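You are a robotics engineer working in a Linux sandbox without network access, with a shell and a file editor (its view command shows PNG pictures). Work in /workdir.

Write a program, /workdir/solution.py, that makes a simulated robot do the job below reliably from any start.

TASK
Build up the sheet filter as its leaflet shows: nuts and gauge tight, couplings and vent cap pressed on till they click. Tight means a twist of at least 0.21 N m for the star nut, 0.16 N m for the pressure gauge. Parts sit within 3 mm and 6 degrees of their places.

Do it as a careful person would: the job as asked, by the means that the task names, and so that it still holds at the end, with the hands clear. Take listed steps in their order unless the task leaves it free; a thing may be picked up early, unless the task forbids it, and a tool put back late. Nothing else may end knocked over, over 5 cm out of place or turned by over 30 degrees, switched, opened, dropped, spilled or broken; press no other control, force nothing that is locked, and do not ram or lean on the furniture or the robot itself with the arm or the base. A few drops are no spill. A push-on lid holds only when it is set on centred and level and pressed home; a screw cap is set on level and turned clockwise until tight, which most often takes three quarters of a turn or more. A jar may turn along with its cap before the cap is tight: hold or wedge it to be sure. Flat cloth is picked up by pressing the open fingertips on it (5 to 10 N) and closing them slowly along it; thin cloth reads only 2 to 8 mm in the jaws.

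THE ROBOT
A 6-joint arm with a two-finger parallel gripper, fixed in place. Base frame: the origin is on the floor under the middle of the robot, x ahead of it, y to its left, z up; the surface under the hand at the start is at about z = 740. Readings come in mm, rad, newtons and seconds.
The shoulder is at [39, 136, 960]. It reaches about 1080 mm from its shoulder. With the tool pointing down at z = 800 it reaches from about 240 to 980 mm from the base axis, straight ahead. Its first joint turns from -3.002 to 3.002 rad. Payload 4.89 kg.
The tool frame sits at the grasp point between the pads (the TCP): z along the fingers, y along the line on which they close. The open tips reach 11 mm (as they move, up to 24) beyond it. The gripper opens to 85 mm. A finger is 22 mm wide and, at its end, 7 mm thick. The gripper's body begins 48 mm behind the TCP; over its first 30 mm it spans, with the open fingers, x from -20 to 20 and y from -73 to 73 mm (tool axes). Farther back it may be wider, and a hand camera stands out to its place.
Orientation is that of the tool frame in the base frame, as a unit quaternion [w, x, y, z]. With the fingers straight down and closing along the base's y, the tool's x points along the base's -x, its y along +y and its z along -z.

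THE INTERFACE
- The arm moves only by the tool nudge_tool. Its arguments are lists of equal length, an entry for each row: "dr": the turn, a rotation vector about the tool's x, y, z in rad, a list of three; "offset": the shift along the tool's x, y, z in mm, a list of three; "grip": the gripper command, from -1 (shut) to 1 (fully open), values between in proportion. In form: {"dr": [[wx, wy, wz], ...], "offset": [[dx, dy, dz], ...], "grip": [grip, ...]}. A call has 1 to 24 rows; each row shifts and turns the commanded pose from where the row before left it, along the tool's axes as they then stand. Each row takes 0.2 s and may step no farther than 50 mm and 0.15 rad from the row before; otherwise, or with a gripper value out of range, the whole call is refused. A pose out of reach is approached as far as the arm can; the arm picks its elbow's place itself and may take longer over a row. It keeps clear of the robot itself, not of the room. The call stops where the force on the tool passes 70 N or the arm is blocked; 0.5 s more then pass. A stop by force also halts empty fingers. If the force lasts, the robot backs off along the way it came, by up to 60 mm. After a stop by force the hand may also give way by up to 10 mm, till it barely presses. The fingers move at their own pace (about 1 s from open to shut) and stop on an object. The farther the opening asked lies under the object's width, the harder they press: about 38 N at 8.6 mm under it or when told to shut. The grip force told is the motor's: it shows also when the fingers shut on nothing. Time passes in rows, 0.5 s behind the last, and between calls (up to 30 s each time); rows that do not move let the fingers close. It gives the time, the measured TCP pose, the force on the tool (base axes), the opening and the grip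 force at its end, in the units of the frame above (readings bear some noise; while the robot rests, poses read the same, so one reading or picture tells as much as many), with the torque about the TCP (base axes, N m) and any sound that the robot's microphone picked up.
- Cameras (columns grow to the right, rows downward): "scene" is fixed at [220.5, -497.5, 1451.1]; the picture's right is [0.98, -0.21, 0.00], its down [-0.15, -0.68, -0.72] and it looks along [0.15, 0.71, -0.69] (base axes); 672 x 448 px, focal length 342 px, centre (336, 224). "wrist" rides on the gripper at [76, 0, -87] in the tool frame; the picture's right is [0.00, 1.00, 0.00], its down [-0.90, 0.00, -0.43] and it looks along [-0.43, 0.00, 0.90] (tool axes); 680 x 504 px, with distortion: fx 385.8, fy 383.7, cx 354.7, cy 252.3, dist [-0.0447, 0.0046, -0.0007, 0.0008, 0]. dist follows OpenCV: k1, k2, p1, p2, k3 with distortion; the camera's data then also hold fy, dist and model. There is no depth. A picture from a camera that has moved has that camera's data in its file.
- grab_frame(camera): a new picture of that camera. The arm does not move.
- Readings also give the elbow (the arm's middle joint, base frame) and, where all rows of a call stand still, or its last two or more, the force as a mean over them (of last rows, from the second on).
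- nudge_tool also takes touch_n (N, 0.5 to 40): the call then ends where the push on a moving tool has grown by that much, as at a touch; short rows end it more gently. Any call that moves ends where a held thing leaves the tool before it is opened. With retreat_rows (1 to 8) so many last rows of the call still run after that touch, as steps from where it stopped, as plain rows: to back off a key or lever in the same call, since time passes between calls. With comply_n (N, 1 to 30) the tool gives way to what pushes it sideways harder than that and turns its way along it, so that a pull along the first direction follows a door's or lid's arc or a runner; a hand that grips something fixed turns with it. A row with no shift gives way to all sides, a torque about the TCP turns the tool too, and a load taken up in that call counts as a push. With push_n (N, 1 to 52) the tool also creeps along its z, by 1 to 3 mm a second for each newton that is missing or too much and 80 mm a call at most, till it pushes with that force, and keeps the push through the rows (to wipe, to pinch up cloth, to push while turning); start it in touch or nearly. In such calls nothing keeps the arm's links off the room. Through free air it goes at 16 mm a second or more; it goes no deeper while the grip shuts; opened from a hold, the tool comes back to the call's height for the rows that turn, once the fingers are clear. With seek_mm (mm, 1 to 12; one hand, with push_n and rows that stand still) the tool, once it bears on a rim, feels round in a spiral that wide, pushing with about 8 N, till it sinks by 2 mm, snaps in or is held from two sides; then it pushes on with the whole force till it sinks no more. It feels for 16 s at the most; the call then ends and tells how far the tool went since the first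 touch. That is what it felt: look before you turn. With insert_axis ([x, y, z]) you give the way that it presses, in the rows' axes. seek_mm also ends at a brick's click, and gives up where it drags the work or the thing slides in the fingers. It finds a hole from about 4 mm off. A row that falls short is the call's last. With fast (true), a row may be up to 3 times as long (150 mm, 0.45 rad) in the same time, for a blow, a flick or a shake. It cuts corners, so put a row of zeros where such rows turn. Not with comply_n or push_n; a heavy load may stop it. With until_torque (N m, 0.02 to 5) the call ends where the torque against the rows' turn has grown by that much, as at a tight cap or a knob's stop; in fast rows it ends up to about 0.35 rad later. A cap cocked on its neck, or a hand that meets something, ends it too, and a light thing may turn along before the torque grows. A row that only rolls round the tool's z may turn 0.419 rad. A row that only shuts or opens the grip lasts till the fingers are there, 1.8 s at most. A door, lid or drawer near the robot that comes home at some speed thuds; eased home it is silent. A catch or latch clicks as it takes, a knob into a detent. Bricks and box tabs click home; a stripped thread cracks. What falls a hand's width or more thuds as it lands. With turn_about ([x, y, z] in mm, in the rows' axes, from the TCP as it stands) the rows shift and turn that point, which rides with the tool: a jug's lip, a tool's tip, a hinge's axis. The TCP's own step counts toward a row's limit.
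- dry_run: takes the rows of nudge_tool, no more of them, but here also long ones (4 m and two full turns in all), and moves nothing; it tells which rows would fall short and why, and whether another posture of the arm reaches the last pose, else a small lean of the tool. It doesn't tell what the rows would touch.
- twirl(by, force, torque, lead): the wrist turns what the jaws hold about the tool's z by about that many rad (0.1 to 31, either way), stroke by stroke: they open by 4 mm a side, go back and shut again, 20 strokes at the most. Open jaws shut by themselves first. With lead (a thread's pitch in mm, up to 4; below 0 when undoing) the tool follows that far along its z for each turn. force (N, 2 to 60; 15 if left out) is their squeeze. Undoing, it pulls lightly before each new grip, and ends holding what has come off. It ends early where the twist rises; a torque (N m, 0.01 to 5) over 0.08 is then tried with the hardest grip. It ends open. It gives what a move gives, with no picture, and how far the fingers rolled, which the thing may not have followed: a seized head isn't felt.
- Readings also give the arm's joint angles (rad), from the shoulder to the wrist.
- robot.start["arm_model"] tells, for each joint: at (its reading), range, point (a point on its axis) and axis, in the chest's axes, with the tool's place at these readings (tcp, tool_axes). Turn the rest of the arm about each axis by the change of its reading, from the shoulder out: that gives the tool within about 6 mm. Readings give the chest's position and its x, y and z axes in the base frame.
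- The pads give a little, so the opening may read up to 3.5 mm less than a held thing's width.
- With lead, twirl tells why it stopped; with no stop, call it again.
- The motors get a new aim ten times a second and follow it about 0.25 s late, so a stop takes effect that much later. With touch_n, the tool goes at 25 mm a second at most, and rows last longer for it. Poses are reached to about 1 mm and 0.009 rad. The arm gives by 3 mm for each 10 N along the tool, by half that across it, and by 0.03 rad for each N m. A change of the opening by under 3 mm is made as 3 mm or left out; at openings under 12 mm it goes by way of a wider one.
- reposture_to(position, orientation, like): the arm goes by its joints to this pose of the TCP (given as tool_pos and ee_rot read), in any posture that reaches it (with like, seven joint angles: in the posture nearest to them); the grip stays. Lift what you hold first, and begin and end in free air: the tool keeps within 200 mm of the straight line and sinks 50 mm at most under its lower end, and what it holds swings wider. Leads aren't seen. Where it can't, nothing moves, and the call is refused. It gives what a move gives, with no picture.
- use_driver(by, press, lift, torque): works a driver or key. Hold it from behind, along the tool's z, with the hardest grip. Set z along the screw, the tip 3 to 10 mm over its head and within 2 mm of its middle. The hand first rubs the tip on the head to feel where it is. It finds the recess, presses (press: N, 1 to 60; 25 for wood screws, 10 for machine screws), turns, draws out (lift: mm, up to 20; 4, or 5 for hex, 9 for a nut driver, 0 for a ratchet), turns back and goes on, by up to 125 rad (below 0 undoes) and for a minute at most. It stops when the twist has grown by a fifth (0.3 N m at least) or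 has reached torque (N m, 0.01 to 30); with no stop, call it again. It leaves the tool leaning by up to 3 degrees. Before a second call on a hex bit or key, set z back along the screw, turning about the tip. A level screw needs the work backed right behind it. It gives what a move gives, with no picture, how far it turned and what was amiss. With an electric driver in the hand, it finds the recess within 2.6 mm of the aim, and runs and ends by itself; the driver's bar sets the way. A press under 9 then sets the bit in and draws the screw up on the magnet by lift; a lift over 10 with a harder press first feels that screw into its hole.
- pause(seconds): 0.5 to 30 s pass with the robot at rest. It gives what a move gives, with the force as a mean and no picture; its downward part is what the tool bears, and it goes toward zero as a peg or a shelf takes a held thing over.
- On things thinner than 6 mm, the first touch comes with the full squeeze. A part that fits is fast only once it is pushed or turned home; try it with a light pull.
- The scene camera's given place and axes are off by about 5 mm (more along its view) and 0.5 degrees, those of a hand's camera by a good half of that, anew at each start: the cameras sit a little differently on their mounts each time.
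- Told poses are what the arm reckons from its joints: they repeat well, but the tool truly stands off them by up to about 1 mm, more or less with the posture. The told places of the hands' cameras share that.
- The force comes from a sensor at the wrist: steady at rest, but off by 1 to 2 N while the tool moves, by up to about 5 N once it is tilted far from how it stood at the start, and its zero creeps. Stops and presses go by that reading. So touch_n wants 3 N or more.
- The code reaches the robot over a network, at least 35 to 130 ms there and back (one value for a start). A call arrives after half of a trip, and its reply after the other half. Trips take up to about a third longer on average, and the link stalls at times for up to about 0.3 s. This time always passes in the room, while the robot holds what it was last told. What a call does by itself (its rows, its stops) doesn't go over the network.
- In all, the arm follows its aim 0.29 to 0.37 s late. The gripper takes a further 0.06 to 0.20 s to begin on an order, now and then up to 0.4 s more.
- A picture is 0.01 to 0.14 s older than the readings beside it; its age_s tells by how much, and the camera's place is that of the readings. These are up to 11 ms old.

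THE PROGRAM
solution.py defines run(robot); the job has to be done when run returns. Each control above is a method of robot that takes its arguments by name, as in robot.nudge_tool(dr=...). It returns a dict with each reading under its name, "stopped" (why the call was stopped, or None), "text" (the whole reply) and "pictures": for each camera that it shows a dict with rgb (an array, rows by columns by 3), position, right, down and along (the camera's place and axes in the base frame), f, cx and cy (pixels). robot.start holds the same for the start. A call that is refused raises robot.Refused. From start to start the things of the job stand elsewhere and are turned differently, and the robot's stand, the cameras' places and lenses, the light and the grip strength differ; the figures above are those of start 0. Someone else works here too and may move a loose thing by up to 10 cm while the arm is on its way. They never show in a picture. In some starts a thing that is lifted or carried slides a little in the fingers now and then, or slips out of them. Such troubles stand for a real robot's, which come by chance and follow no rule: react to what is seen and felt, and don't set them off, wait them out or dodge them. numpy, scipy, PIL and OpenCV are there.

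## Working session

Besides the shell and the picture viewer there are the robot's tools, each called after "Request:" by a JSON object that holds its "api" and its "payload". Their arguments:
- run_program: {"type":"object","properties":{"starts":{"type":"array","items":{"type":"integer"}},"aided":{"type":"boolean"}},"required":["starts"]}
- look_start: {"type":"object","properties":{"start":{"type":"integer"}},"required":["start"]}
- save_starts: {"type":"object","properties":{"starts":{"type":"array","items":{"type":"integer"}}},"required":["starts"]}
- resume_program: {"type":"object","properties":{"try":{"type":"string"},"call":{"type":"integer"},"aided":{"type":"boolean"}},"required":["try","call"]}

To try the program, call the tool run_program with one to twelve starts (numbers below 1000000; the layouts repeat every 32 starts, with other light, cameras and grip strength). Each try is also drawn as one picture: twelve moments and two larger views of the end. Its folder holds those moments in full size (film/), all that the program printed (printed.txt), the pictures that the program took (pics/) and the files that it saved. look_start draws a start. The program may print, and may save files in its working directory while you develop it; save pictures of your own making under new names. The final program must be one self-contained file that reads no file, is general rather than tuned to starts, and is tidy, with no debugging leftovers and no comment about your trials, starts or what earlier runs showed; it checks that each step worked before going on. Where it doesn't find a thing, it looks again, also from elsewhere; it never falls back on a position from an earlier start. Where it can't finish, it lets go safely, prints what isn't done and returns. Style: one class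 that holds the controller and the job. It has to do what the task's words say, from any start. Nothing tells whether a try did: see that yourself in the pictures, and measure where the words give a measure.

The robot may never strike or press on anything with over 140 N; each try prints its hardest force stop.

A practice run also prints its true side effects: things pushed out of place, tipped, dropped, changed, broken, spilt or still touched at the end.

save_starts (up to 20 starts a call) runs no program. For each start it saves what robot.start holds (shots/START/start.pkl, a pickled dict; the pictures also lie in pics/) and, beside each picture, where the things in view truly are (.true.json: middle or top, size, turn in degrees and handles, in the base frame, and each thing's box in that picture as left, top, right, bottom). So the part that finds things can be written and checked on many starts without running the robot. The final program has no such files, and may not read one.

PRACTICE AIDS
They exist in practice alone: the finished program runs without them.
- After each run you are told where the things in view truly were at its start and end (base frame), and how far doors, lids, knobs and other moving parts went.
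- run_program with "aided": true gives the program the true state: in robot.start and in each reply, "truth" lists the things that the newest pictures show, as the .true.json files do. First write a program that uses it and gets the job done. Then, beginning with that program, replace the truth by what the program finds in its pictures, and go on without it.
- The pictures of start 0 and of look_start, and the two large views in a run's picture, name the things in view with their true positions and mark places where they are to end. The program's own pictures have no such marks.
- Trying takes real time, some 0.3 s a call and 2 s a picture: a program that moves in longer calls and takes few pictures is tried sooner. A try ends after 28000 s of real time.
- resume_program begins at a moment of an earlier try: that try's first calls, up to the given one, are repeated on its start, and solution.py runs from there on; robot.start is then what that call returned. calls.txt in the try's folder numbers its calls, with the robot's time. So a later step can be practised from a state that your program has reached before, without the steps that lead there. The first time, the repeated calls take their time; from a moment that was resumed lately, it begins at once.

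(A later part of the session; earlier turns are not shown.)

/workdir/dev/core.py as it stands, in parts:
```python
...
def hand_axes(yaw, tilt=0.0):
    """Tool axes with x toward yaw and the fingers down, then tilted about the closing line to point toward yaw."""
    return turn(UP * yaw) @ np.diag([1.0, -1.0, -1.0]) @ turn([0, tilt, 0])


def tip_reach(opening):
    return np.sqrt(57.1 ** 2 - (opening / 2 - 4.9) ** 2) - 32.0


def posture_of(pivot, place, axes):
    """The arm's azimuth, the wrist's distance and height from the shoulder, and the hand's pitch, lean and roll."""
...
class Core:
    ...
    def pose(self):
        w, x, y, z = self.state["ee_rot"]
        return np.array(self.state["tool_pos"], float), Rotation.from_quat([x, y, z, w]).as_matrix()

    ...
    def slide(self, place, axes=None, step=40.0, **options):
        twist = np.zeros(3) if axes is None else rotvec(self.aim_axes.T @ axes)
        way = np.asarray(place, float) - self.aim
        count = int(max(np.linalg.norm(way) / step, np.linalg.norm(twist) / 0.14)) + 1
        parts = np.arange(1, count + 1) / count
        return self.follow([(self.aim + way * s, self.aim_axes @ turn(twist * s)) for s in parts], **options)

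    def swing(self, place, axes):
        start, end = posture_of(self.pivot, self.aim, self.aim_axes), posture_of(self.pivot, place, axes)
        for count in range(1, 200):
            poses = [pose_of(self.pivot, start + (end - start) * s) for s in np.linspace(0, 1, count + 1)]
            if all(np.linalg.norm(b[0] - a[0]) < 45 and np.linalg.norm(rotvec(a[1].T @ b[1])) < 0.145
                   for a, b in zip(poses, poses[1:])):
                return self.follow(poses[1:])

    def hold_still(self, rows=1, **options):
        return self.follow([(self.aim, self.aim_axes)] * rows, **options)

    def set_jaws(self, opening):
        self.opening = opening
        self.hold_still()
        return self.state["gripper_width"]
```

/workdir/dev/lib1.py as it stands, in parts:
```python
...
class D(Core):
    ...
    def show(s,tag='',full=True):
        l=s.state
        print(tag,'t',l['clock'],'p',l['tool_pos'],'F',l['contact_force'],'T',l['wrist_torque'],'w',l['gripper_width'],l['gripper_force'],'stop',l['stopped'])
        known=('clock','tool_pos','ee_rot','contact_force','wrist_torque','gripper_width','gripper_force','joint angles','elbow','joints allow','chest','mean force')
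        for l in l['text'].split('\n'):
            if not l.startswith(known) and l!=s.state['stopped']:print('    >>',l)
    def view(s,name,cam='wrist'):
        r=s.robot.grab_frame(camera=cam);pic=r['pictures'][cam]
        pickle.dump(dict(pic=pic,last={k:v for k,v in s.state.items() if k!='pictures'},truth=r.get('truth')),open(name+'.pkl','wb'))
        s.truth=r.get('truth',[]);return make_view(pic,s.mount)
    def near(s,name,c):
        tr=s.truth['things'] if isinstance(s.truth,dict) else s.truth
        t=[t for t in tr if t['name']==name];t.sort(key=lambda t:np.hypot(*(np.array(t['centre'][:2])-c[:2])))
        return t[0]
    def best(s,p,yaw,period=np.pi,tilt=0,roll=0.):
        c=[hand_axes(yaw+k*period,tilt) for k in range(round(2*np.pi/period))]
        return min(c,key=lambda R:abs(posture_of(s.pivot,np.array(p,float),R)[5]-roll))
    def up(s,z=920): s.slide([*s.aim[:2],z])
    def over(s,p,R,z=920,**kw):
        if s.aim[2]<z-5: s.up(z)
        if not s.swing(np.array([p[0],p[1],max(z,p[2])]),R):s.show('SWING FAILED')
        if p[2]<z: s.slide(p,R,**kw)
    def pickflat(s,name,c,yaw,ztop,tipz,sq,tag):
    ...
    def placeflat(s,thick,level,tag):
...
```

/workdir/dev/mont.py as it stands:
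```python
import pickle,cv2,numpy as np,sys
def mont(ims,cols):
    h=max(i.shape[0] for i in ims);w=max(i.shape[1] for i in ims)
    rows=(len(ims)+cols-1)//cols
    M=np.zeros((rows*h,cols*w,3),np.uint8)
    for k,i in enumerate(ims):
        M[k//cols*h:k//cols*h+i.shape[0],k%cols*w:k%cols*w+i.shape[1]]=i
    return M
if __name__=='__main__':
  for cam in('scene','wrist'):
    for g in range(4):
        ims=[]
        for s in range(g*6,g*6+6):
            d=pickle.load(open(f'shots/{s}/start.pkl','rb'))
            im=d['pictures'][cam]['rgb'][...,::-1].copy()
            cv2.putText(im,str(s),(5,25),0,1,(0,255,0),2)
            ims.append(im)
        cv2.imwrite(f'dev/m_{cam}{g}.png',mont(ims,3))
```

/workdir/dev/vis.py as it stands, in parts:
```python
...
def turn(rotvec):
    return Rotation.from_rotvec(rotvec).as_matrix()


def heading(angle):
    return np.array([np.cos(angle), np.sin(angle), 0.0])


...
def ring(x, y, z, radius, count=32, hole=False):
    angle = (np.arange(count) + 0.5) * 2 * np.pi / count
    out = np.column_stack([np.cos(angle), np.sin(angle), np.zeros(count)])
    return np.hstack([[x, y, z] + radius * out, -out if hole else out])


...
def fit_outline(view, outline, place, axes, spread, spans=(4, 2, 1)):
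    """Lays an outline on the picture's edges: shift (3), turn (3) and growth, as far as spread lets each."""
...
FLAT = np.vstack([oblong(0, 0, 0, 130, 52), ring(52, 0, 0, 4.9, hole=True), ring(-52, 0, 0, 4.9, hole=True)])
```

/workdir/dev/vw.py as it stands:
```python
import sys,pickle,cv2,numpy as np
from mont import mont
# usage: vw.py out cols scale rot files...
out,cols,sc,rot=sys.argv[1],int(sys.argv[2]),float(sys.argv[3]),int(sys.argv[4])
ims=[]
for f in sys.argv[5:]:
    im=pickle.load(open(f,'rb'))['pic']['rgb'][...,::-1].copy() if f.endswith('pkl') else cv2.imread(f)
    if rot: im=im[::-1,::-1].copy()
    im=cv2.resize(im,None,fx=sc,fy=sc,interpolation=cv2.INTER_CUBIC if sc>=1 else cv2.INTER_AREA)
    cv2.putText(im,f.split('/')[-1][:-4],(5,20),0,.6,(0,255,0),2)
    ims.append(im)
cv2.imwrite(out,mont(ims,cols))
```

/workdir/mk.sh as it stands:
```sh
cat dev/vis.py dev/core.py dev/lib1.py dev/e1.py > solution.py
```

View /workdir/dev/a.png

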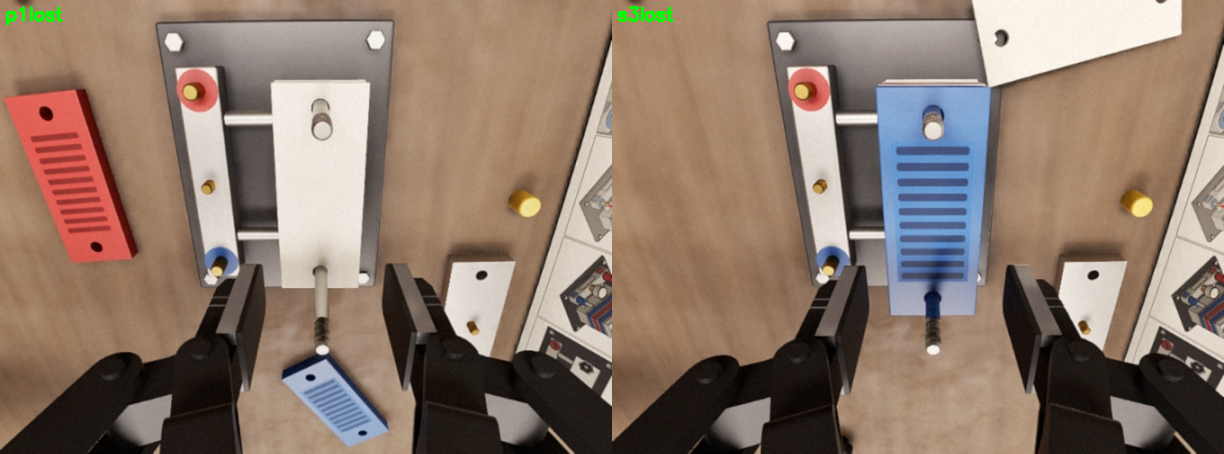

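```bash
cd /workdir; sed -n 120,141p runs/013_start0/calls.txt | tr '\n' ';'; python -c "
import pickle
d=pickle.load(open('runs/013_start0/s3lost.pkl','rb'));print([t for t in d['truth'] if t['centre'][1]>500 and 'sheet' in t['name']])"
cat > dev/e1.py <<'EOF'
def run(robot):
    a=D(robot);a.set_jaws(66)
    c=np.array([591,522,751.]);R=a.best(c,np.radians(-120));a.over([*c[:2],860],R)
    v=a.view('la');A=turn([0,0,np.radians(-120)])
    cc,A,ok,g=fit_outline(v,FLAT,c,A,[3,3,5,.1,.1,.03,.2],(6,4,2,1));print(cc,A,ok.mean(),g)
    if A[:,0]@R[:,0]<0:A=A@np.diag([-1,-1,1.])
    R=A@np.diag([1,-1,-1.])
    a.slide(cc-R[:,2]*40,R);a.slide(cc-R[:,2]*15,R,touch_n=5,step=10);a.show('down');a.slide(a.aim-R[:,2]*.5);a.set_jaws(49);a.show('closed');a.up()
    a.placeflat(4,86,'s3')
    a.pickflat('pressure cover',(789,383),136,754,745,9,'c');a.placeflat(14,90,'c')
    a.view('end')
EOF
sh mk.sh
```

```text
120 174.6 s nudge_tool;121 177.2 s nudge_tool;122 180.3 s nudge_tool;123 180.4 s grab_frame;124 181.9 s nudge_tool;125 183.7 s nudge_tool;126 184.8 s nudge_tool;127 184.8 s grab_frame;128 186.0 s nudge_tool;129 187.4 s nudge_tool;130 188.7 s nudge_tool;131 190.2 s nudge_tool;132 191.9 s nudge_tool;133 192.8 s nudge_tool;134 192.9 s grab_frame;135 193.8 s nudge_tool;136 194.8 s nudge_tool;137 197.2 s nudge_tool;138 197.2 s grab_frame;139 198.3 s nudge_tool;140 199.4 s nudge_tool;141 199.5 s grab_frame;[{'name': 'filter sheet', 'centre': [591.0, 522.0, 749.0], 'size': [130.0, 52.0, 4.0], 'yaw': -120.0, 'tilt': 6, 'foot_top_z': [740.0, 757.0]}, {'name': 'sheet rest', 'centre': [459.0, 547.0, 746.0], 'size': [72.0, 300.0, 12.0], 'yaw': -56.0, 'tilt': 0, 'foot_top_z': [740.0, 752.0]}]
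```

Request:
{"api": "resume_program", "payload": {"try": "013_start0", "call": 123, "aided": true}}

```text
start 0: the program ran to its end; ended at 223 s after 36 calls; force stops 0; side effects: none; picture: runs/014_start0/film.png
truly, at the start (base frame, mm): filter sheet middle [357.0, 477.0, 754.0], turned -56.0 degrees; filter plate middle [562.0, 96.0, 746.0], turned 84.0 degrees; filter sheet middle [425.0, 523.0, 754.0], turned -56.0 degrees; filter plate middle [472.0, 257.0, 746.0], turned -50.0 degrees; filter sheet middle [493.0, 570.0, 754.0], turned -56.0 degrees; filter plate middle [785.0, 223.0, 746.0], turned -13.0 degrees; filter sheet middle [560.0, 616.0, 754.0], turned -56.0 degrees; pressure cover middle [789.0, 383.0, 752.0], turned 136.0 degrees; thrust collar middle [934.0, 322.0, 744.0], turned -93.0 degrees; thrust collar middle [677.0, 37.0, 744.0], turned 88.0 degrees; star nut middle [752.0, 79.0, 750.0], turned 137.0 degrees; star nut middle [972.0, 220.0, 750.0], turned -116.0 degrees; pressure gauge middle [158.0, 402.0, 755.0], turned -73.0 degrees; hose coupling middle [371.0, 353.0, 750.0], turned -63.0 degrees; hose coupling middle [293.0, 389.0, 750.0], turned -71.0 degrees
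truly, at the end (base frame, mm): filter sheet middle [597.0, 386.0, 780.0], turned 135.0 degrees; filter plate middle [598.0, 385.0, 788.0], turned -45.0 degrees; filter sheet middle [597.0, 385.0, 796.0], turned 135.0 degrees; filter plate middle [598.0, 385.0, 804.0], turned -45.0 degrees; filter sheet middle [598.0, 385.0, 812.0], turned 135.0 degrees; filter plate middle [598.0, 385.0, 820.0], turned -45.0 degrees; filter sheet middle [598.0, 385.0, 828.0], turned 135.0 degrees; pressure cover middle [598.0, 385.0, 842.0], turned 135.0 degrees; thrust collar middle [677.0, 37.0, 744.0], turned 88.0 degrees; star nut middle [752.0, 79.0, 750.0], turned 137.0 degrees; star nut middle [972.0, 220.0, 750.0], turned -116.0 degrees; pressure gauge middle [158.0, 402.0, 755.0], turned -73.0 degrees; hose coupling middle [371.0, 353.0, 750.0], turned -63.0 degrees; hose coupling middle [293.0, 389.0, 750.0], turned -71.0 degrees; vent cap middle [725.0, 480.0, 749.0], turned -147.0 degrees; sheet rest middle [459.0, 547.0, 746.0], turned -56.0 degrees
[591.14 522.59 750.18] [[-0.5   0.86  0.05]
 [-0.86 -0.5   0.08]
 [ 0.09 -0.    1.  ]] 0.9660194174757282 0.20114806411193112
down t 189.9 p [591.9, 523.4, 764.8] F [0.6, -0.2, 0.2] T [0.05, 0.08, 0.0] w 66.4 0.0 stop None
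closed t 191.9 p [591.8, 523.6, 765.2] F [0.7, -0.1, 0.1] T [0.02, 0.1, 0.0] w 52.0 17.2 stop None
s3h inhand [ 0.73  0.73 18.24] [-0.08  0.04 -0.03] 0.95 0.07
err [0.21 0.26 0.56]
in t 202.2 p [597.9, 385.1, 848.0] F [0.2, 0.1, 3.0] T [-0.1, -0.04, 0.0] w 52.0 17.0 stop None
s3 bottom at 85.76193687606428 want 86
c closed t 211.2 p [789.7, 383.7, 765.5] F [0.0, 0.1, 0.3] T [-0.02, 0.02, 0.0] w 52.0 31.6 stop None
ch inhand [ 0.44  0.53 16.74] [-0.07 -0.19 -0.01] 1.0 -0.18
err [-0.27 -0.73 -0.14]
in t 219.6 p [598.2, 384.6, 860.5] F [0.2, 0.0, 2.3] T [-0.05, 0.09, 0.02] w 52.0 31.4 stop None
c bottom at 89.75681734856607 want 90
```

```bash
cd /workdir; tail -3 runs/014_start0/calls.txt; cat >> dev/lib1.py <<'EOF'
    def circle(s,v,c,rings,spread=(3,3,0,0,0,0,.3)):
        o=np.vstack([ring(0,0,0,r,hole=h) for r,h in rings])
        cc,A,ok,g=fit_outline(v,o,np.array(c,float),np.eye(3),spread,(3,1.5,1));return cc,round(ok.mean(),2),round(g,2)
    def pickround(s,name,c,ztop,rings,tipz,w,tag,yaw=None,period=np.pi,sq=9):
        c=np.array(c,float);s.opening=w+16
        R=s.best([*c,800],np.arctan2(c[1],c[0]-60) if yaw is None else yaw,period);s.over([*c,ztop+70],R)
        v=s.view(tag+'a');t=s.near(name,c);print(t)
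        cc,ok,g=s.circle(v,[*t['centre'][:2],ztop],rings) if rings else (np.array(t['centre']),0,0);print(tag,cc,ok,g)
        s.slide([*cc[:2],tipz+40],R);s.slide([*cc[:2],tipz+tip_reach(w)],R,touch_n=8)
        s.set_jaws(w-sq);s.show(tag+' closed');s.up(900);s.show('up')
        return s.state['gripper_force']>5
EOF
cat > dev/e1.py <<'EOF'
def run(robot):
    a=D(robot);rod=O-52*U
    R=hand_axes(BY+np.pi);a.opening=40;a.over(rod+Z*175,R);v=a.view('rod');print('rod',a.circle(v,rod+Z*128,[(3,0)]),rod)
    while not a.pickround('thrust collar',(677,37),749,[(9.65,0),(4.4,1)],741,19.3,'col'):pass
    a.over(rod+Z*165,R);v=a.view('colh');p,Rm=a.pose()
    cc,ok,g=a.circle(v,p-Z*16,[(9.65,0),(4.4,1)],(2,1,3,0,0,0,.2));loc=Rm.T@(cc-p);print('inhand',loc,ok,g)
    top=loc[2];loc[2]=0
    at=lambda h:rod+Z*(h+9+top)-R@loc
    a.slide(at(131));a.slide(at(102),touch_n=5,step=10);a.show('straight');print('bottom',a.pose()[0][2]-top-749)
    for d in (1.5*U,-2.5*V,U+V):
        a.slide(at(131));a.slide(at(131)+d);a.slide(at(102)+d,touch_n=5,step=10);a.show('off');print('bottom',a.pose()[0][2]-top-749)
        a.hold_still(3,push_n=10,seek_mm=4);a.show('seek');print('bottom',a.pose()[0][2]-top-749,a.pose()[0]-at(104))
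        a.aim,a.aim_axes=a.pose()
    a.view('cold')
    a.set_jaws(30);a.up(900);a.view('colend')
EOF
sh mk.sh
```

```text
157 221.4 s nudge_tool
158 222.5 s nudge_tool
159 222.6 s grab_frame
```

Request:
{"api": "resume_program", "payload": {"try": "014_start0", "call": 159, "aided": true}}

```text
start 0: the program ran to its end; ended at 273 s after 33 calls; force stops 0; side effects: none; picture: runs/015_start0/film.png
truly, at the start (base frame, mm): filter sheet middle [357.0, 477.0, 754.0], turned -56.0 degrees; filter plate middle [562.0, 96.0, 746.0], turned 84.0 degrees; filter sheet middle [425.0, 523.0, 754.0], turned -56.0 degrees; filter plate middle [472.0, 257.0, 746.0], turned -50.0 degrees; filter sheet middle [493.0, 570.0, 754.0], turned -56.0 degrees; filter plate middle [785.0, 223.0, 746.0], turned -13.0 degrees; filter sheet middle [560.0, 616.0, 754.0], turned -56.0 degrees; pressure cover middle [789.0, 383.0, 752.0], turned 136.0 degrees; thrust collar middle [934.0, 322.0, 744.0], turned -93.0 degrees; thrust collar middle [677.0, 37.0, 744.0], turned 88.0 degrees; star nut middle [752.0, 79.0, 750.0], turned 137.0 degrees; star nut middle [972.0, 220.0, 750.0], turned -116.0 degrees; pressure gauge middle [158.0, 402.0, 755.0], turned -73.0 degrees; hose coupling middle [371.0, 353.0, 750.0], turned -63.0 degrees; hose coupling middle [293.0, 389.0, 750.0], turned -71.0 degrees
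truly, at the end (base frame, mm): filter sheet middle [597.0, 386.0, 780.0], turned 135.0 degrees; filter plate middle [598.0, 385.0, 788.0], turned -45.0 degrees; filter sheet middle [597.0, 385.0, 796.0], turned 135.0 degrees; filter plate middle [598.0, 385.0, 804.0], turned -45.0 degrees; filter sheet middle [598.0, 385.0, 812.0], turned 135.0 degrees; filter plate middle [598.0, 385.0, 820.0], turned -45.0 degrees; filter sheet middle [714.0, 439.0, 751.0], turned 26.0 degrees; pressure cover middle [791.0, 387.0, 752.0], turned 133.0 degrees; thrust collar middle [560.0, 422.0, 830.0], turned 31.0 degrees; star nut middle [752.0, 79.0, 750.0], turned 137.0 degrees; star nut middle [972.0, 220.0, 750.0], turned -116.0 degrees; pressure gauge middle [158.0, 402.0, 755.0], turned -73.0 degrees; hose coupling middle [371.0, 353.0, 750.0], turned -63.0 degrees; hose coupling middle [293.0, 389.0, 750.0], turned -71.0 degrees; vent cap middle [724.0, 482.0, 749.0], turned -146.0 degrees; sheet rest middle [459.0, 547.0, 746.0], turned -56.0 degrees
rod (array([561.  , 422.77, 868.  ]), np.float64(1.0), np.float64(0.13)) [561.14 422.64 740.  ]
{'name': 'thrust collar', 'centre': [677.0, 37.0, 744.0], 'size': [19.0, 19.0, 9.0], 'yaw': 88.0, 'tilt': 0, 'foot_top_z': [740.0, 749.0]}
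col [676.49  36.75 749.  ] 1.0 0.09
col closed t 233.1 p [676.1, 37.5, 765.6] F [1.0, -0.1, 0.4] T [0.04, 0.14, 0.01] w 18.8 26.7 stop None
up t 234.6 p [675.6, 37.6, 900.1] F [0.7, 0.1, -0.3] T [-0.02, 0.1, 0.0] w 18.8 27.5 stop None
inhand [-0.09  0.3  16.66] 0.94 0.05
straight t 243.8 p [559.9, 422.6, 867.8] F [0.8, -0.3, 0.4] T [0.05, 0.1, 0.0] w 18.8 26.7 stop None
bottom 102.14013789519959
off t 246.7 p [562.0, 421.2, 893.4] F [0.8, 0.1, 0.7] T [0.02, 0.09, 0.0] w 18.8 27.0 stop stopped in row 2: the force on the tool changed by as much as was asked; the commanded pose now lies on the row's line, as far along as the tool got
bottom 127.74013789519961
seek t 253.7 p [559.8, 422.3, 850.6] F [0.9, -0.2, 1.3] T [0.02, 0.12, 0.0] w 18.8 26.7 stop stopped in row 3: it sank and bears again, or is held from two sides; the commanded pose is now the measured one
    >> the tool went since the first touch: [-2.1, 1.0, -42.7]
bottom 84.94013789519965 [ -1.05  -0.19 -19.06]
off t 256.9 p [559.2, 420.9, 892.1] F [1.0, 0.0, 0.0] T [0.01, 0.13, 0.0] w 18.8 27.1 stop stopped in row 2: the force on the tool changed by as much as was asked; the commanded pose now lies on the row's line, as far along as the tool got
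bottom 126.44013789519965
seek t 262.1 p [560.2, 422.3, 850.2] F [0.5, -0.1, 1.3] T [0.02, 0.09, 0.0] w 18.8 26.8 stop stopped in row 3: it sank and bears again, or is held from two sides; the commanded pose is now the measured one
    >> the tool went since the first touch: [1.2, 1.4, -42.0]
bottom 84.54013789519968 [ -0.65  -0.19 -19.46]
off t 265.3 p [561.8, 422.1, 891.4] F [1.0, -0.3, 0.0] T [0.05, 0.13, -0.02] w 18.8 26.5 stop stopped in row 2: the force on the tool changed by as much as was asked; the commanded pose now lies on the row's line, as far along as the tool got
bottom 125.74013789519961
seek t 270.5 p [560.7, 422.0, 850.1] F [0.6, -0.1, 0.9] T [0.03, 0.07, -0.01] w 18.4 26.2 stop stopped in row 3: it sank and bears again, or is held from two sides; the commanded pose is now the measured one
    >> the tool went since the first touch: [-1.4, -0.5, -41.2]
bottom 84.44013789519965 [ -0.15  -0.49 -19.56]
```

```bash
cd /workdir; cat >> dev/lib1.py <<'EOF'
    def fixstack(a):
        a.set_jaws(66)
        c=np.array([714,439,753.]);R=a.best(c,np.radians(26));a.over([*c[:2],860],R)
        v=a.view('la');t=a.near('filter sheet',c);print(t);A=turn([0,0,np.radians(t['yaw'])])
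        cc,A,ok,g=fit_outline(v,FLAT,np.array(t['centre'])+Z*2,A,[3,3,5,.1,.1,.03,.2],(6,4,2,1));print(cc,A[:,2],ok.mean(),g)
        if A[:,0]@R[:,0]<0:A=A@np.diag([-1,-1,1.])
        R=A@np.diag([1,-1,-1.])
        a.slide(cc-R[:,2]*40,R);a.slide(cc-R[:,2]*15,R,touch_n=5,step=10);a.show('down');a.slide(a.aim-R[:,2]*.5);a.set_jaws(49);a.show('closed');a.up()
        a.placeflat(4,86,'s3')
        a.pickflat('pressure cover',(791,387),133,754,745,9,'c');a.placeflat(14,90,'c')
    def collar(a,c,rod):
        R=hand_axes(BY+np.pi)
        while not a.pickround('thrust collar',c,749,[(9.65,0),(4.4,1)],741,19.3,'col'):pass
        a.over(rod+Z*165,R);v=a.view('colh');p,Rm=a.pose()
        cc,ok,g=a.circle(v,p-Z*16,[(9.65,0),(4.4,1)],(2,1,3,0,0,0,.2));loc=Rm.T@(cc-p);print('inhand',loc,ok,g)
        top=loc[2];loc[2]=0
        at=lambda h:rod+Z*(h+9+top)-R@loc
        a.slide(at(131));a.slide(at(102),touch_n=5,step=10);a.show('straight');h=a.pose()[0][2]-top-749;print('bottom',h)
        if h>106:a.hold_still(3,push_n=10,seek_mm=4);a.show('seek');print('bottom',a.pose()[0][2]-top-749)
        a.set_jaws(30);a.up(900)
EOF
cat > dev/e1.py <<'EOF'
def run(robot):
    a=D(robot);rod=O-52*U;a.fixstack();a.collar((677,37),rod)
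    R=hand_axes(BY+np.pi)
    while not a.pickround('star nut',(752,79),760,[],746,28.7,'nut',np.radians(137),np.pi/3):pass
    a.over(rod+Z*175,R);v=a.view('nuth')
    a.slide(rod+Z*(128+31+3));a.slide(rod+Z*(113+31),touch_n=5,step=10);a.show('touch');print('bottom',a.pose()[0][2]-740-29.3);a.view('nutt')
    a.hold_still(3,push_n=8,seek_mm=4);a.show('seek');print('bottom',a.pose()[0][2]-740-29.3);a.view('nuts')
    for i in range(3):
        a.state=robot.twirl(by=12,lead=1.25,torque=.3);a.show('twirl');a.aim,a.aim_axes=a.pose();a.opening=a.state['gripper_width'];print(a.state['joint angles'],a.view('tw%d'%i) and a.near('star nut',rod))
EOF
sh mk.sh
```

```text
(no output)
```

Request:
{"api": "resume_program", "payload": {"try": "014_start0", "call": 159, "aided": true}}

```text
start 0: the program ran to its end; ended at 468 s after 72 calls; force stops 0; side effects: none; picture: runs/016_start0/film.png
truly, at the start (base frame, mm): filter sheet middle [357.0, 477.0, 754.0], turned -56.0 degrees; filter plate middle [562.0, 96.0, 746.0], turned 84.0 degrees; filter sheet middle [425.0, 523.0, 754.0], turned -56.0 degrees; filter plate middle [472.0, 257.0, 746.0], turned -50.0 degrees; filter sheet middle [493.0, 570.0, 754.0], turned -56.0 degrees; filter plate middle [785.0, 223.0, 746.0], turned -13.0 degrees; filter sheet middle [560.0, 616.0, 754.0], turned -56.0 degrees; pressure cover middle [789.0, 383.0, 752.0], turned 136.0 degrees; thrust collar middle [934.0, 322.0, 744.0], turned -93.0 degrees; thrust collar middle [677.0, 37.0, 744.0], turned 88.0 degrees; star nut middle [752.0, 79.0, 750.0], turned 137.0 degrees; star nut middle [972.0, 220.0, 750.0], turned -116.0 degrees; pressure gauge middle [158.0, 402.0, 755.0], turned -73.0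 degrees; hose coupling middle [371.0, 353.0, 750.0], turned -63.0 degrees; hose coupling middle [293.0, 389.0, 750.0], turned -71.0 degrees
truly, at the end (base frame, mm): filter sheet middle [597.0, 386.0, 780.0], turned 135.0 degrees; filter plate middle [598.0, 385.0, 788.0], turned -45.0 degrees; filter sheet middle [597.0, 385.0, 796.0], turned 135.0 degrees; filter plate middle [598.0, 385.0, 804.0], turned -45.0 degrees; filter sheet middle [598.0, 385.0, 812.0], turned 135.0 degrees; filter plate middle [598.0, 385.0, 820.0], turned -45.0 degrees; filter sheet middle [598.0, 385.0, 828.0], turned -45.0 degrees; pressure cover middle [598.0, 385.0, 842.0], turned 135.0 degrees; thrust collar middle [561.0, 422.0, 848.0], turned 39.0 degrees; star nut middle [561.0, 422.0, 863.0], turned 173.0 degrees; star nut middle [972.0, 220.0, 750.0], turned -116.0 degrees; pressure gauge middle [158.0, 402.0, 755.0], turned -73.0 degrees; hose coupling middle [371.0, 353.0, 750.0], turned -63.0 degrees; hose coupling middle [293.0, 389.0, 750.0], turned -71.0 degrees; sheet rest middle [459.0, 547.0, 746.0], turned -56.0 degrees; filter leaflet middle [819.0, 594.0, 873.0], turned -43.0 degrees
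0.03, 0.0] w 52.0 30.9 stop None
c bottom at 89.86384963071578 want 90
{'name': 'thrust collar', 'centre': [677.0, 37.0, 744.0], 'size': [19.0, 19.0, 9.0], 'yaw': 88.0, 'tilt': 0, 'foot_top_z': [740.0, 749.0]}
col [676.64  36.82 749.  ] 1.0 0.1
col closed t 270.1 p [677.0, 36.3, 765.1] F [1.0, 0.0, 0.5] T [0.0, 0.13, 0.01] w 18.8 29.4 stop None
up t 271.6 p [677.1, 36.9, 900.5] F [0.7, -0.4, -0.6] T [0.07, 0.12, 0.0] w 18.8 29.8 stop None
inhand [ 0.51  0.35 16.64] 0.72 -0.0
straight t 280.8 p [560.8, 422.0, 869.3] F [0.3, -0.7, 4.6] T [0.02, 0.18, 0.0] w 18.8 29.6 stop None
bottom 103.66100737122918
{'name': 'star nut', 'centre': [752.0, 79.0, 750.0], 'size': [32.0, 28.0, 20.0], 'yaw': 137.0, 'tilt': 0, 'foot_top_z': [740.0, 760.0]}
nut [752.  79. 750.] 0 0
nut closed t 293.7 p [752.1, 78.6, 770.5] F [1.0, -0.5, 0.4] T [0.08, 0.13, 0.01] w 27.6 29.3 stop None
up t 295.2 p [751.7, 78.8, 900.5] F [0.6, 0.0, -0.3] T [0.01, 0.08, -0.02] w 27.6 29.8 stop None
touch t 302.0 p [561.6, 422.5, 897.0] F [0.4, -0.9, -0.4] T [0.0, 0.11, 0.01] w 27.6 30.1 stop stopped in row 2: the force on the tool changed by as much as was asked; the commanded pose now lies on the row's line, as far along as the tool got
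bottom 127.7
seek t 308.1 p [561.2, 421.9, 890.5] F [0.9, -1.4, 1.1] T [0.01, 0.18, -0.01] w 27.6 29.4 stop stopped in row 3: it sank and bears again, or is held from two sides; the commanded pose is now the measured one
    >> the tool went since the first touch: [0.0, 0.0, 0.0]
bottom 121.2
twirl t 361.0 p [560.8, 422.2, 888.4] F [1.1, 0.4, -0.1] T [-0.05, 0.15, 0.0] w 42.0 0.1 stop None
    >> fingers rolled: 12.008
    >> strokes: 5
[0.494, 0.504, 0.0, 1.606, 2.108, 1.569, 0.716] {'name': 'star nut', 'centre': [561.0, 422.0, 868.0], 'size': [32.0, 28.0, 20.0], 'yaw': 107.0, 'tilt': 0, 'foot_top_z': [858.0, 878.0]}
twirl t 415.3 p [560.6, 422.2, 886.8] F [0.7, -0.1, 0.4] T [0.01, 0.1, 0.01] w 42.0 0.1 stop None
    >> fingers rolled: 12.008
    >> strokes: 6
[0.494, 0.506, 0.0, 1.607, 2.112, 1.571, 0.14] {'name': 'star nut', 'centre': [561.0, 422.0, 865.0], 'size': [32.0, 28.0, 20.0], 'yaw': 140.0, 'tilt': 0, 'foot_top_z': [855.0, 875.0]}
twirl t 467.9 p [561.0, 421.7, 885.5] F [1.4, -0.1, 0.3] T [0.02, 0.19, 0.0] w 42.0 0.0 stop None
    >> fingers rolled: 12.008
    >> strokes: 6
[0.49, 0.511, 0.0, 1.599, 2.096, 1.562, -0.44] {'name': 'star nut', 'centre': [561.0, 422.0, 863.0], 'size': [32.0, 28.0, 20.0], 'yaw': 173.0, 'tilt': 0, 'foot_top_z': [853.0, 873.0]}
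```

```bash
cd /workdir; grep -n twirl runs/016_start0/calls.txt; tail -12 runs/016_start0/calls.txt; cd dev; python vw.py a.png 3 .7 0 ../runs/016_start0/{colh,nuta,nuth,nutt,nuts,tw2}.pkl
```

```text
226:226 361.0 s twirl
228:228 415.3 s twirl
230:230 467.9 s twirl
220 299.9 s grab_frame
221 300.8 s nudge_tool
222 302.0 s nudge_tool
223 302.1 s grab_frame
224 308.1 s nudge_tool
225 308.2 s grab_frame
226 361.0 s twirl
227 361.0 s grab_frame
228 415.3 s twirl
229 415.4 s grab_frame
230 467.9 s twirl
231 467.9 s grab_frame
```

View /workdir/dev/a.png

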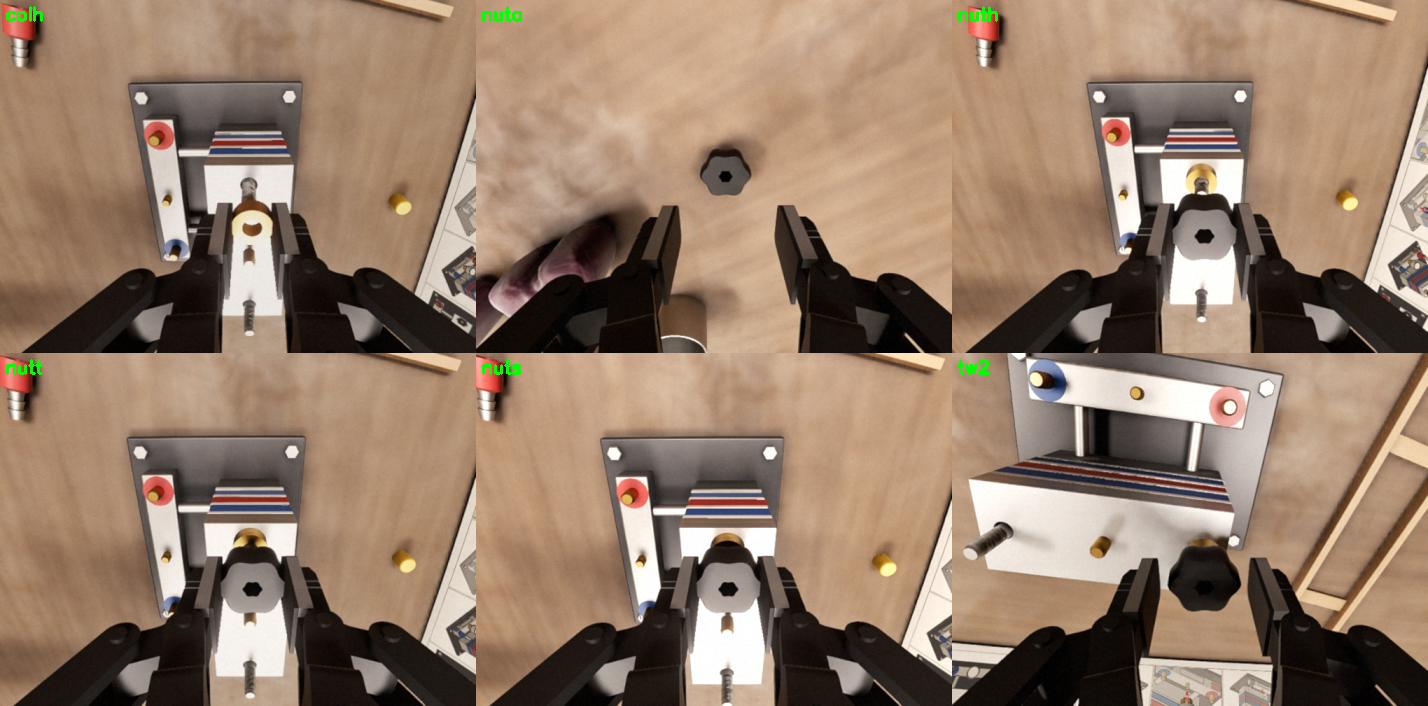

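```bash
cd /workdir; cat > dev/e1.py <<'EOF'
def run(robot):
    a=D(robot);rod=O-52*U
    for i in range(3):
        a.state=robot.twirl(by=12,lead=1.25,torque=.3);a.show('twirl');a.aim,a.aim_axes=a.pose();a.opening=a.state['gripper_width'];print(a.state['joint angles'],a.view('tw%d'%i) and a.near('star nut',rod))
        if 'rolled: 12' not in a.state['text']:break
    a.up()
    stud=O-74*V
    while not a.pickround('pressure gauge',(158,402),770,[(18,0)],757,36,'g'):pass
    R=hand_axes(BY-np.pi/2);a.over(stud+Z*100,R);v=a.view('gh');p,Rm=a.pose()
    cc,ok,g=a.circle(v,p-Z*10,[(18,0)],(2,1,3,0,0,0,.2));loc=Rm.T@(cc-p);print('inhand',loc,ok,g)
    top=loc[2];loc[2]=0
    at=lambda h:stud+Z*(h+30+top)-R@loc
    bottom=lambda:round(a.pose()[0][2]-top-770,1)
    a.slide(at(43));a.slide(at(29),touch_n=5,step=10);a.show('touch');print('bottom',bottom());a.view('gt')
    a.hold_still(3,push_n=8,seek_mm=4);a.show('seek');print('bottom',bottom());a.view('gs')
    p=a.aim.copy();h=.5
    for i in range(40):
        Rn=hand_axes(BY-np.pi/2-h);a.slide(p-Z*.2,Rn,until_torque=.22);a.show('turn%d'%i);done=a.state['stopped']
        a.set_jaws(44);p=p-Z*.2
        if i%4==0 or done:a.view('g%d'%i);print(a.near('pressure gauge',stud))
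        if done:break
        a.slide(p,hand_axes(BY-np.pi/2+h));a.set_jaws(30)
    a.up()
EOF
sh mk.sh
```

```text
(no output)
```

Request:
{"api": "resume_program", "payload": {"try": "016_start0", "call": 231, "aided": true}}

```text
start 0: the program ran to its end; ended at 667 s after 104 calls; force stops 0; side effects: none; picture: runs/017_start0/film.png
truly, at the start (base frame, mm): filter sheet middle [357.0, 477.0, 754.0], turned -56.0 degrees; filter plate middle [562.0, 96.0, 746.0], turned 84.0 degrees; filter sheet middle [425.0, 523.0, 754.0], turned -56.0 degrees; filter plate middle [472.0, 257.0, 746.0], turned -50.0 degrees; filter sheet middle [493.0, 570.0, 754.0], turned -56.0 degrees; filter plate middle [785.0, 223.0, 746.0], turned -13.0 degrees; filter sheet middle [560.0, 616.0, 754.0], turned -56.0 degrees; pressure cover middle [789.0, 383.0, 752.0], turned 136.0 degrees; thrust collar middle [934.0, 322.0, 744.0], turned -93.0 degrees; thrust collar middle [677.0, 37.0, 744.0], turned 88.0 degrees; star nut middle [752.0, 79.0, 750.0], turned 137.0 degrees; star nut middle [972.0, 220.0, 750.0], turned -116.0 degrees; pressure gauge middle [158.0, 402.0, 755.0], turned -73.0 degrees; hose coupling middle [371.0, 353.0, 750.0], turned -63.0 degrees; hose coupling middle [293.0, 389.0, 750.0], turned -71.0 degrees
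truly, at the end (base frame, mm): filter sheet middle [597.0, 386.0, 780.0], turned 135.0 degrees; filter plate middle [598.0, 385.0, 788.0], turned -45.0 degrees; filter sheet middle [597.0, 385.0, 796.0], turned 135.0 degrees; filter plate middle [598.0, 385.0, 804.0], turned -45.0 degrees; filter sheet middle [598.0, 385.0, 812.0], turned 135.0 degrees; filter plate middle [598.0, 385.0, 820.0], turned -45.0 degrees; filter sheet middle [598.0, 385.0, 828.0], turned -45.0 degrees; pressure cover middle [597.0, 385.0, 842.0], turned 135.0 degrees; thrust collar middle [560.0, 422.0, 848.0], turned 39.0 degrees; star nut middle [561.0, 422.0, 862.0], turned 55.0 degrees; star nut middle [972.0, 220.0, 750.0], turned -116.0 degrees; pressure gauge middle [545.0, 333.0, 785.0], turned -95.0 degrees; hose coupling middle [371.0, 353.0, 750.0], turned -63.0 degrees; hose coupling middle [293.0, 389.0, 750.0], turned -71.0 degrees; sheet rest middle [459.0, 547.0, 746.0], turned -56.0 degrees; filter leaflet middle [819.0, 594.0, 873.0], turned -43.0 degrees
 332.3, 818.1] F [-4.1, 1.3, 1.6] T [0.21, 0.39, 0.04] w 35.6 18.0 stop None
turn4 t 547.0 p [544.0, 332.6, 817.1] F [-0.5, 3.4, 0.5] T [0.03, 0.31, 0.04] w 35.6 18.3 stop None
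{'name': 'pressure gauge', 'centre': [545.0, 333.0, 788.0], 'size': [36.0, 36.0, 30.0], 'yaw': -5.0, 'tilt': 0, 'foot_top_z': [773.0, 803.0]}
turn5 t 554.3 p [543.5, 332.4, 817.4] F [-2.7, 3.9, 0.8] T [0.02, 0.38, 0.06] w 35.2 18.0 stop None
turn6 t 561.9 p [543.5, 332.4, 817.6] F [-7.5, 0.9, 3.9] T [0.08, 0.35, 0.03] w 35.2 18.2 stop None
turn7 t 570.1 p [544.2, 332.4, 816.3] F [-1.1, 1.4, 0.7] T [-0.03, 0.22, 0.04] w 35.2 18.2 stop None
turn8 t 578.0 p [543.8, 332.6, 816.9] F [-2.0, 1.6, 1.2] T [-0.09, 0.15, 0.02] w 35.6 17.9 stop None
{'name': 'pressure gauge', 'centre': [545.0, 333.0, 787.0], 'size': [36.0, 36.0, 30.0], 'yaw': 125.0, 'tilt': 0, 'foot_top_z': [772.0, 802.0]}
turn9 t 585.0 p [544.2, 332.6, 816.8] F [-0.5, 4.3, 0.8] T [-0.09, 0.19, 0.03] w 35.2 17.9 stop None
turn10 t 593.2 p [544.2, 332.5, 816.9] F [-5.9, 4.7, 1.4] T [-0.03, 0.37, 0.02] w 35.2 17.9 stop None
turn11 t 601.5 p [543.2, 332.4, 816.8] F [-4.9, 0.8, 4.0] T [0.21, 0.35, 0.03] w 35.2 18.1 stop None
turn12 t 609.5 p [543.6, 332.3, 815.5] F [-3.6, 1.1, 0.6] T [0.04, 0.34, 0.03] w 35.2 18.2 stop None
{'name': 'pressure gauge', 'centre': [545.0, 333.0, 786.0], 'size': [36.0, 36.0, 30.0], 'yaw': -105.0, 'tilt': 0, 'foot_top_z': [771.0, 801.0]}
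turn13 t 617.9 p [544.7, 332.7, 816.5] F [-0.6, 3.5, 2.9] T [0.11, 0.18, 0.03] w 35.2 18.1 stop None
turn14 t 625.7 p [543.4, 332.5, 814.7] F [-3.1, 1.4, 0.6] T [0.02, 0.33, 0.05] w 35.6 18.4 stop None
turn15 t 633.9 p [543.5, 332.5, 816.0] F [-3.3, 1.3, 2.0] T [-0.03, 0.31, 0.04] w 35.2 18.3 stop None
turn16 t 642.2 p [544.1, 332.5, 815.5] F [-4.1, 4.1, 1.5] T [0.21, 0.28, 0.04] w 35.2 18.4 stop None
{'name': 'pressure gauge', 'centre': [545.0, 333.0, 786.0], 'size': [36.0, 36.0, 30.0], 'yaw': 26.0, 'tilt': 0, 'foot_top_z': [771.0, 801.0]}
turn17 t 649.9 p [543.1, 332.3, 814.3] F [-6.4, 2.3, 0.5] T [0.02, 0.33, 0.05] w 35.2 18.1 stop None
turn18 t 658.2 p [544.0, 332.6, 815.8] F [-3.7, 3.5, 3.2] T [0.19, 0.31, 0.16] w 35.2 18.3 stop None
turn19 t 664.7 p [544.5, 331.4, 814.5] F [0.3, 0.5, 0.6] T [-0.04, 0.09, -0.23] w 35.6 18.8 stop stopped in row 3: the torque grew by the amount asked; the commanded pose is now the measured one
{'name': 'pressure gauge', 'centre': [545.0, 333.0, 785.0], 'size': [36.0, 36.0, 30.0], 'yaw': -95.0, 'tilt': 0, 'foot_top_z': [770.0, 800.0]}
```

```bash
cd /workdir; head -26 runs/017_start0/printed.txt | cut -c1-250; tail -2 runs/017_start0/calls.txt; cd dev; python vw.py a.png 3 .7 0 ../runs/017_start0/{tw0,ga,gh,gs,g0,g19}.pkl
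```

```text
twirl t 488.4 p [560.9, 422.0, 885.6] F [1.3, 0.3, 0.5] T [-0.04, 0.18, 0.0] w 42.0 0.1 stop the twist at the wrist rose to the torque asked for
    >> fingers rolled: 1.396
    >> strokes: 3
    >> stopped: the twist at the wrist rose to the torque asked for
[0.489, 0.506, 0.0, 1.609, 2.114, 1.555, 1.602] {'name': 'star nut', 'centre': [561.0, 422.0, 862.0], 'size': [32.0, 28.0, 20.0], 'yaw': 55.0, 'tilt': 0, 'foot_top_z': [852.0, 873.0]}
{'name': 'pressure gauge', 'centre': [158.0, 402.0, 755.0], 'size': [36.0, 36.0, 30.0], 'yaw': -73.0, 'tilt': 0, 'foot_top_z': [740.0, 770.0]}
g [158.45 401.87 770.  ] 1.0 -0.43
g closed t 499.3 p [158.6, 402.1, 780.3] F [1.3, 0.2, 0.8] T [-0.02, 0.17, 0.01] w 35.6 29.4 stop None
up t 500.6 p [158.7, 401.7, 899.8] F [1.0, 0.0, -0.3] T [0.0, 0.15, -0.01] w 35.6 30.0 stop None
inhand [-1.43  1.38 14.19] 0.47 -0.35
touch t 507.9 p [545.2, 333.0, 818.4] F [1.4, 0.5, 1.7] T [-0.01, 0.23, 0.01] w 35.2 28.2 stop stopped in row 2: the force on the tool changed by as much as was asked; the commanded pose now lies on the row's line, as far along as the tool got
bottom 34.2
seek t 513.6 p [545.0, 332.9, 818.3] F [1.7, -0.5, 0.7] T [-0.06, 0.14, -0.01] w 35.2 28.9 stop stopped in row 3: it sank and bears again, or is held from two sides; the commanded pose is now the measured one
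    >> the tool went since the first touch: [-0.2, 0.0, -0.1]
bottom 34.1
turn0 t 515.1 p [545.1, 332.9, 818.2] F [1.1, 1.2, 0.2] T [-0.38, 0.01, 0.04] w 35.2 28.9 stop None
{'name': 'pressure gauge', 'centre': [545.0, 333.0, 789.0], 'size': [36.0, 36.0, 30.0], 'yaw': -136.0, 'tilt': 0, 'foot_top_z': [774.0, 804.0]}
turn1 t 523.0 p [545.2, 332.9, 818.1] F [1.9, 3.6, 0.3] T [-0.09, 0.17, 0.04] w 35.2 18.3 stop None
turn2 t 530.7 p [544.3, 332.7, 818.3] F [-0.8, 3.3, 0.6] T [0.08, 0.36, 0.05] w 35.2 18.4 stop None
turn3 t 538.7 p [543.3, 332.3, 818.1] F [-4.1, 1.3, 1.6] T [0.21, 0.39, 0.04] w 35.6 18.0 stop None
turn4 t 547.0 p [544.0, 332.6, 817.1] F [-0.5, 3.4, 0.5] T [0.03, 0.31, 0.04] w 35.6 18.3 stop None
{'name': 'pressure gauge', 'centre': [545.0, 333.0, 788.0], 'size': [36.0, 36.0, 30.0], 'yaw': -5.0, 'tilt': 0, 'foot_top_z': [773.0, 803.0]}
turn5 t 554.3 p [543.5, 332.4, 817.4] F [-2.7, 3.9, 0.8] T [0.02, 0.38, 0.06] w 35.2 18.0 stop None
turn6 t 561.9 p [543.5, 332.4, 817.6] F [-7.5, 0.9, 3.9] T [0.08, 0.35, 0.03] w 35.2 18.2 stop None
turn7 t 570.1 p [544.2, 332.4, 816.3] F [-1.1, 1.4, 0.7] T [-0.03, 0.22, 0.04] w 35.2 18.2 stop None
turn8 t 578.0 p [543.8, 332.6, 816.9] F [-2.0, 1.6, 1.2] T [-0.09, 0.15, 0.02] w 35.6 17.9 stop None
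334 665.8 s grab_frame
335 667.1 s nudge_tool
```

View /workdir/dev/a.png

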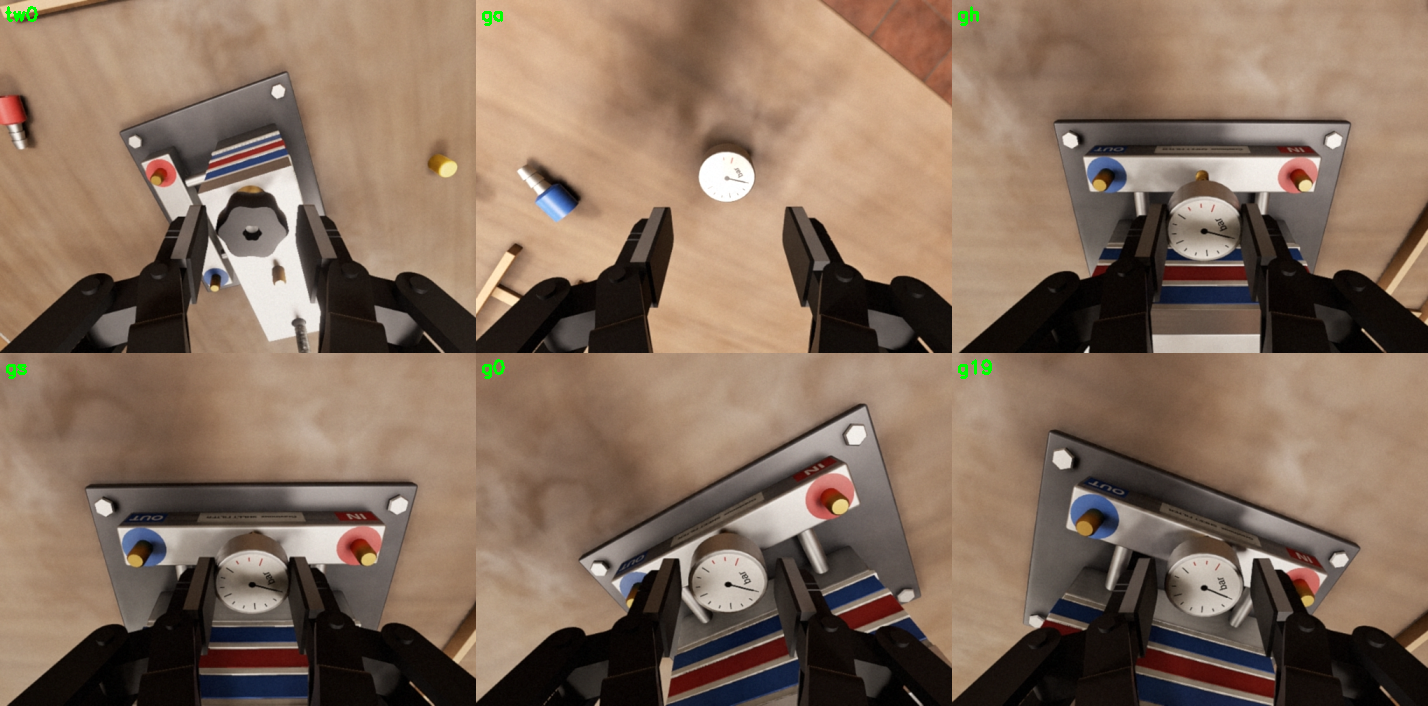

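```bash
cd /workdir; cat >> dev/lib1.py <<'EOF'
    def creep(a,name,p,yaw,w,n,stop):
        a.opening=w+12;a.over(p,hand_axes(yaw));a.hold_still(3);t0=a.state['wrist_torque'][2];a.set_jaws(w-12);a.show('gripped')
        for i in range(n):
            a.slide(p,hand_axes(yaw-.03*(i+1)));R=a.pose()[1];t=a.state['wrist_torque'][2]-t0
            a.view('x');print(i,'yaw %.1f'%np.degrees(np.arctan2(R[1,0],R[0,0])),'T %.2f'%t,a.near(name,p)['yaw'])
            if t>stop:break
        a.set_jaws(w+12);a.view('x');print(a.near(name,p));a.up()
    def presstop(a,p,R,f=50):
        a.opening=0;a.over(p+Z*(24+10),R);a.slide(p+Z*(24-12),touch_n=5,step=10);a.show('top touch')
        a.hold_still(10,push_n=f);a.show('top press');a.aim,a.aim_axes=a.pose();a.up()
EOF
cat > dev/e1.py <<'EOF'
def run(robot):
    a=D(robot);rod=O-52*U;stud=O-74*V
    a.creep('pressure gauge',stud+Z*73,BY-np.pi/2+.2,36,10,.26)
    a.creep('star nut',rod+Z*146,np.radians(55+120),28.7,8,.33)
    while not a.pickround('vent cap',(724,482),758,[(8,0)],747,16,'cap',BY,np.pi):pass
    R=hand_axes(BY+np.pi);a.over(O+Z*165,R);a.view('caph')
    a.slide(O+Z*(115+31+4));a.slide(O+Z*(104+31),touch_n=5,step=10);a.show('touch');print('bottom',a.pose()[0][2]-740-31.2)
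    a.hold_still(3,push_n=10,seek_mm=4);a.show('seek');print('bottom',a.pose()[0][2]-740-31.2)
    a.set_jaws(26);a.view('caps');print(a.near('vent cap',O));a.up(910);a.presstop(O+Z*127,R);a.view('cape');print(a.near('vent cap',O))
    # coupling
    c=np.array([371,353,750.5]);y=np.radians(-63);b=heading(y);g=c-b*9
    a.opening=40;a.over(g+Z*80,a.best(g,y));a.view('cpa');print(a.near('hose coupling',c))
    R=hand_axes(y+np.pi,np.radians(50));print(posture_of(a.pivot,g,R))
    a.up(900);a.swing(g+Z*100,R);a.view('cpb');a.view('cpbs','scene')
    a.slide(g-R[:,2]*50);a.slide(g-R[:,2]*16+Z*4,touch_n=5,step=10);a.show('down');a.view('cpc');a.view('cpcs','scene')
    a.set_jaws(10);a.show('closed');p,Rm=a.pose();loc=Rm.T@(c-b*22-p);a.up(850);a.view('cpd')
    R2=hand_axes(y+np.pi,np.radians(-40));q=np.array([400,280,740.])
    a.swing(q-R2@loc+Z*60,R2);a.view('cpe');a.slide(q-R2@loc+Z*10);a.slide(q-R2@loc-Z*3,touch_n=4,step=5);a.show('stood');print(a.pose()[0]+R2@loc);a.view('cpes','scene')
    a.set_jaws(36);a.slide(a.aim-R2[:,2]*50);a.view('cpf');print(a.near('hose coupling',q));a.up(900)
EOF
sh mk.sh
```

```text
(no output)
```

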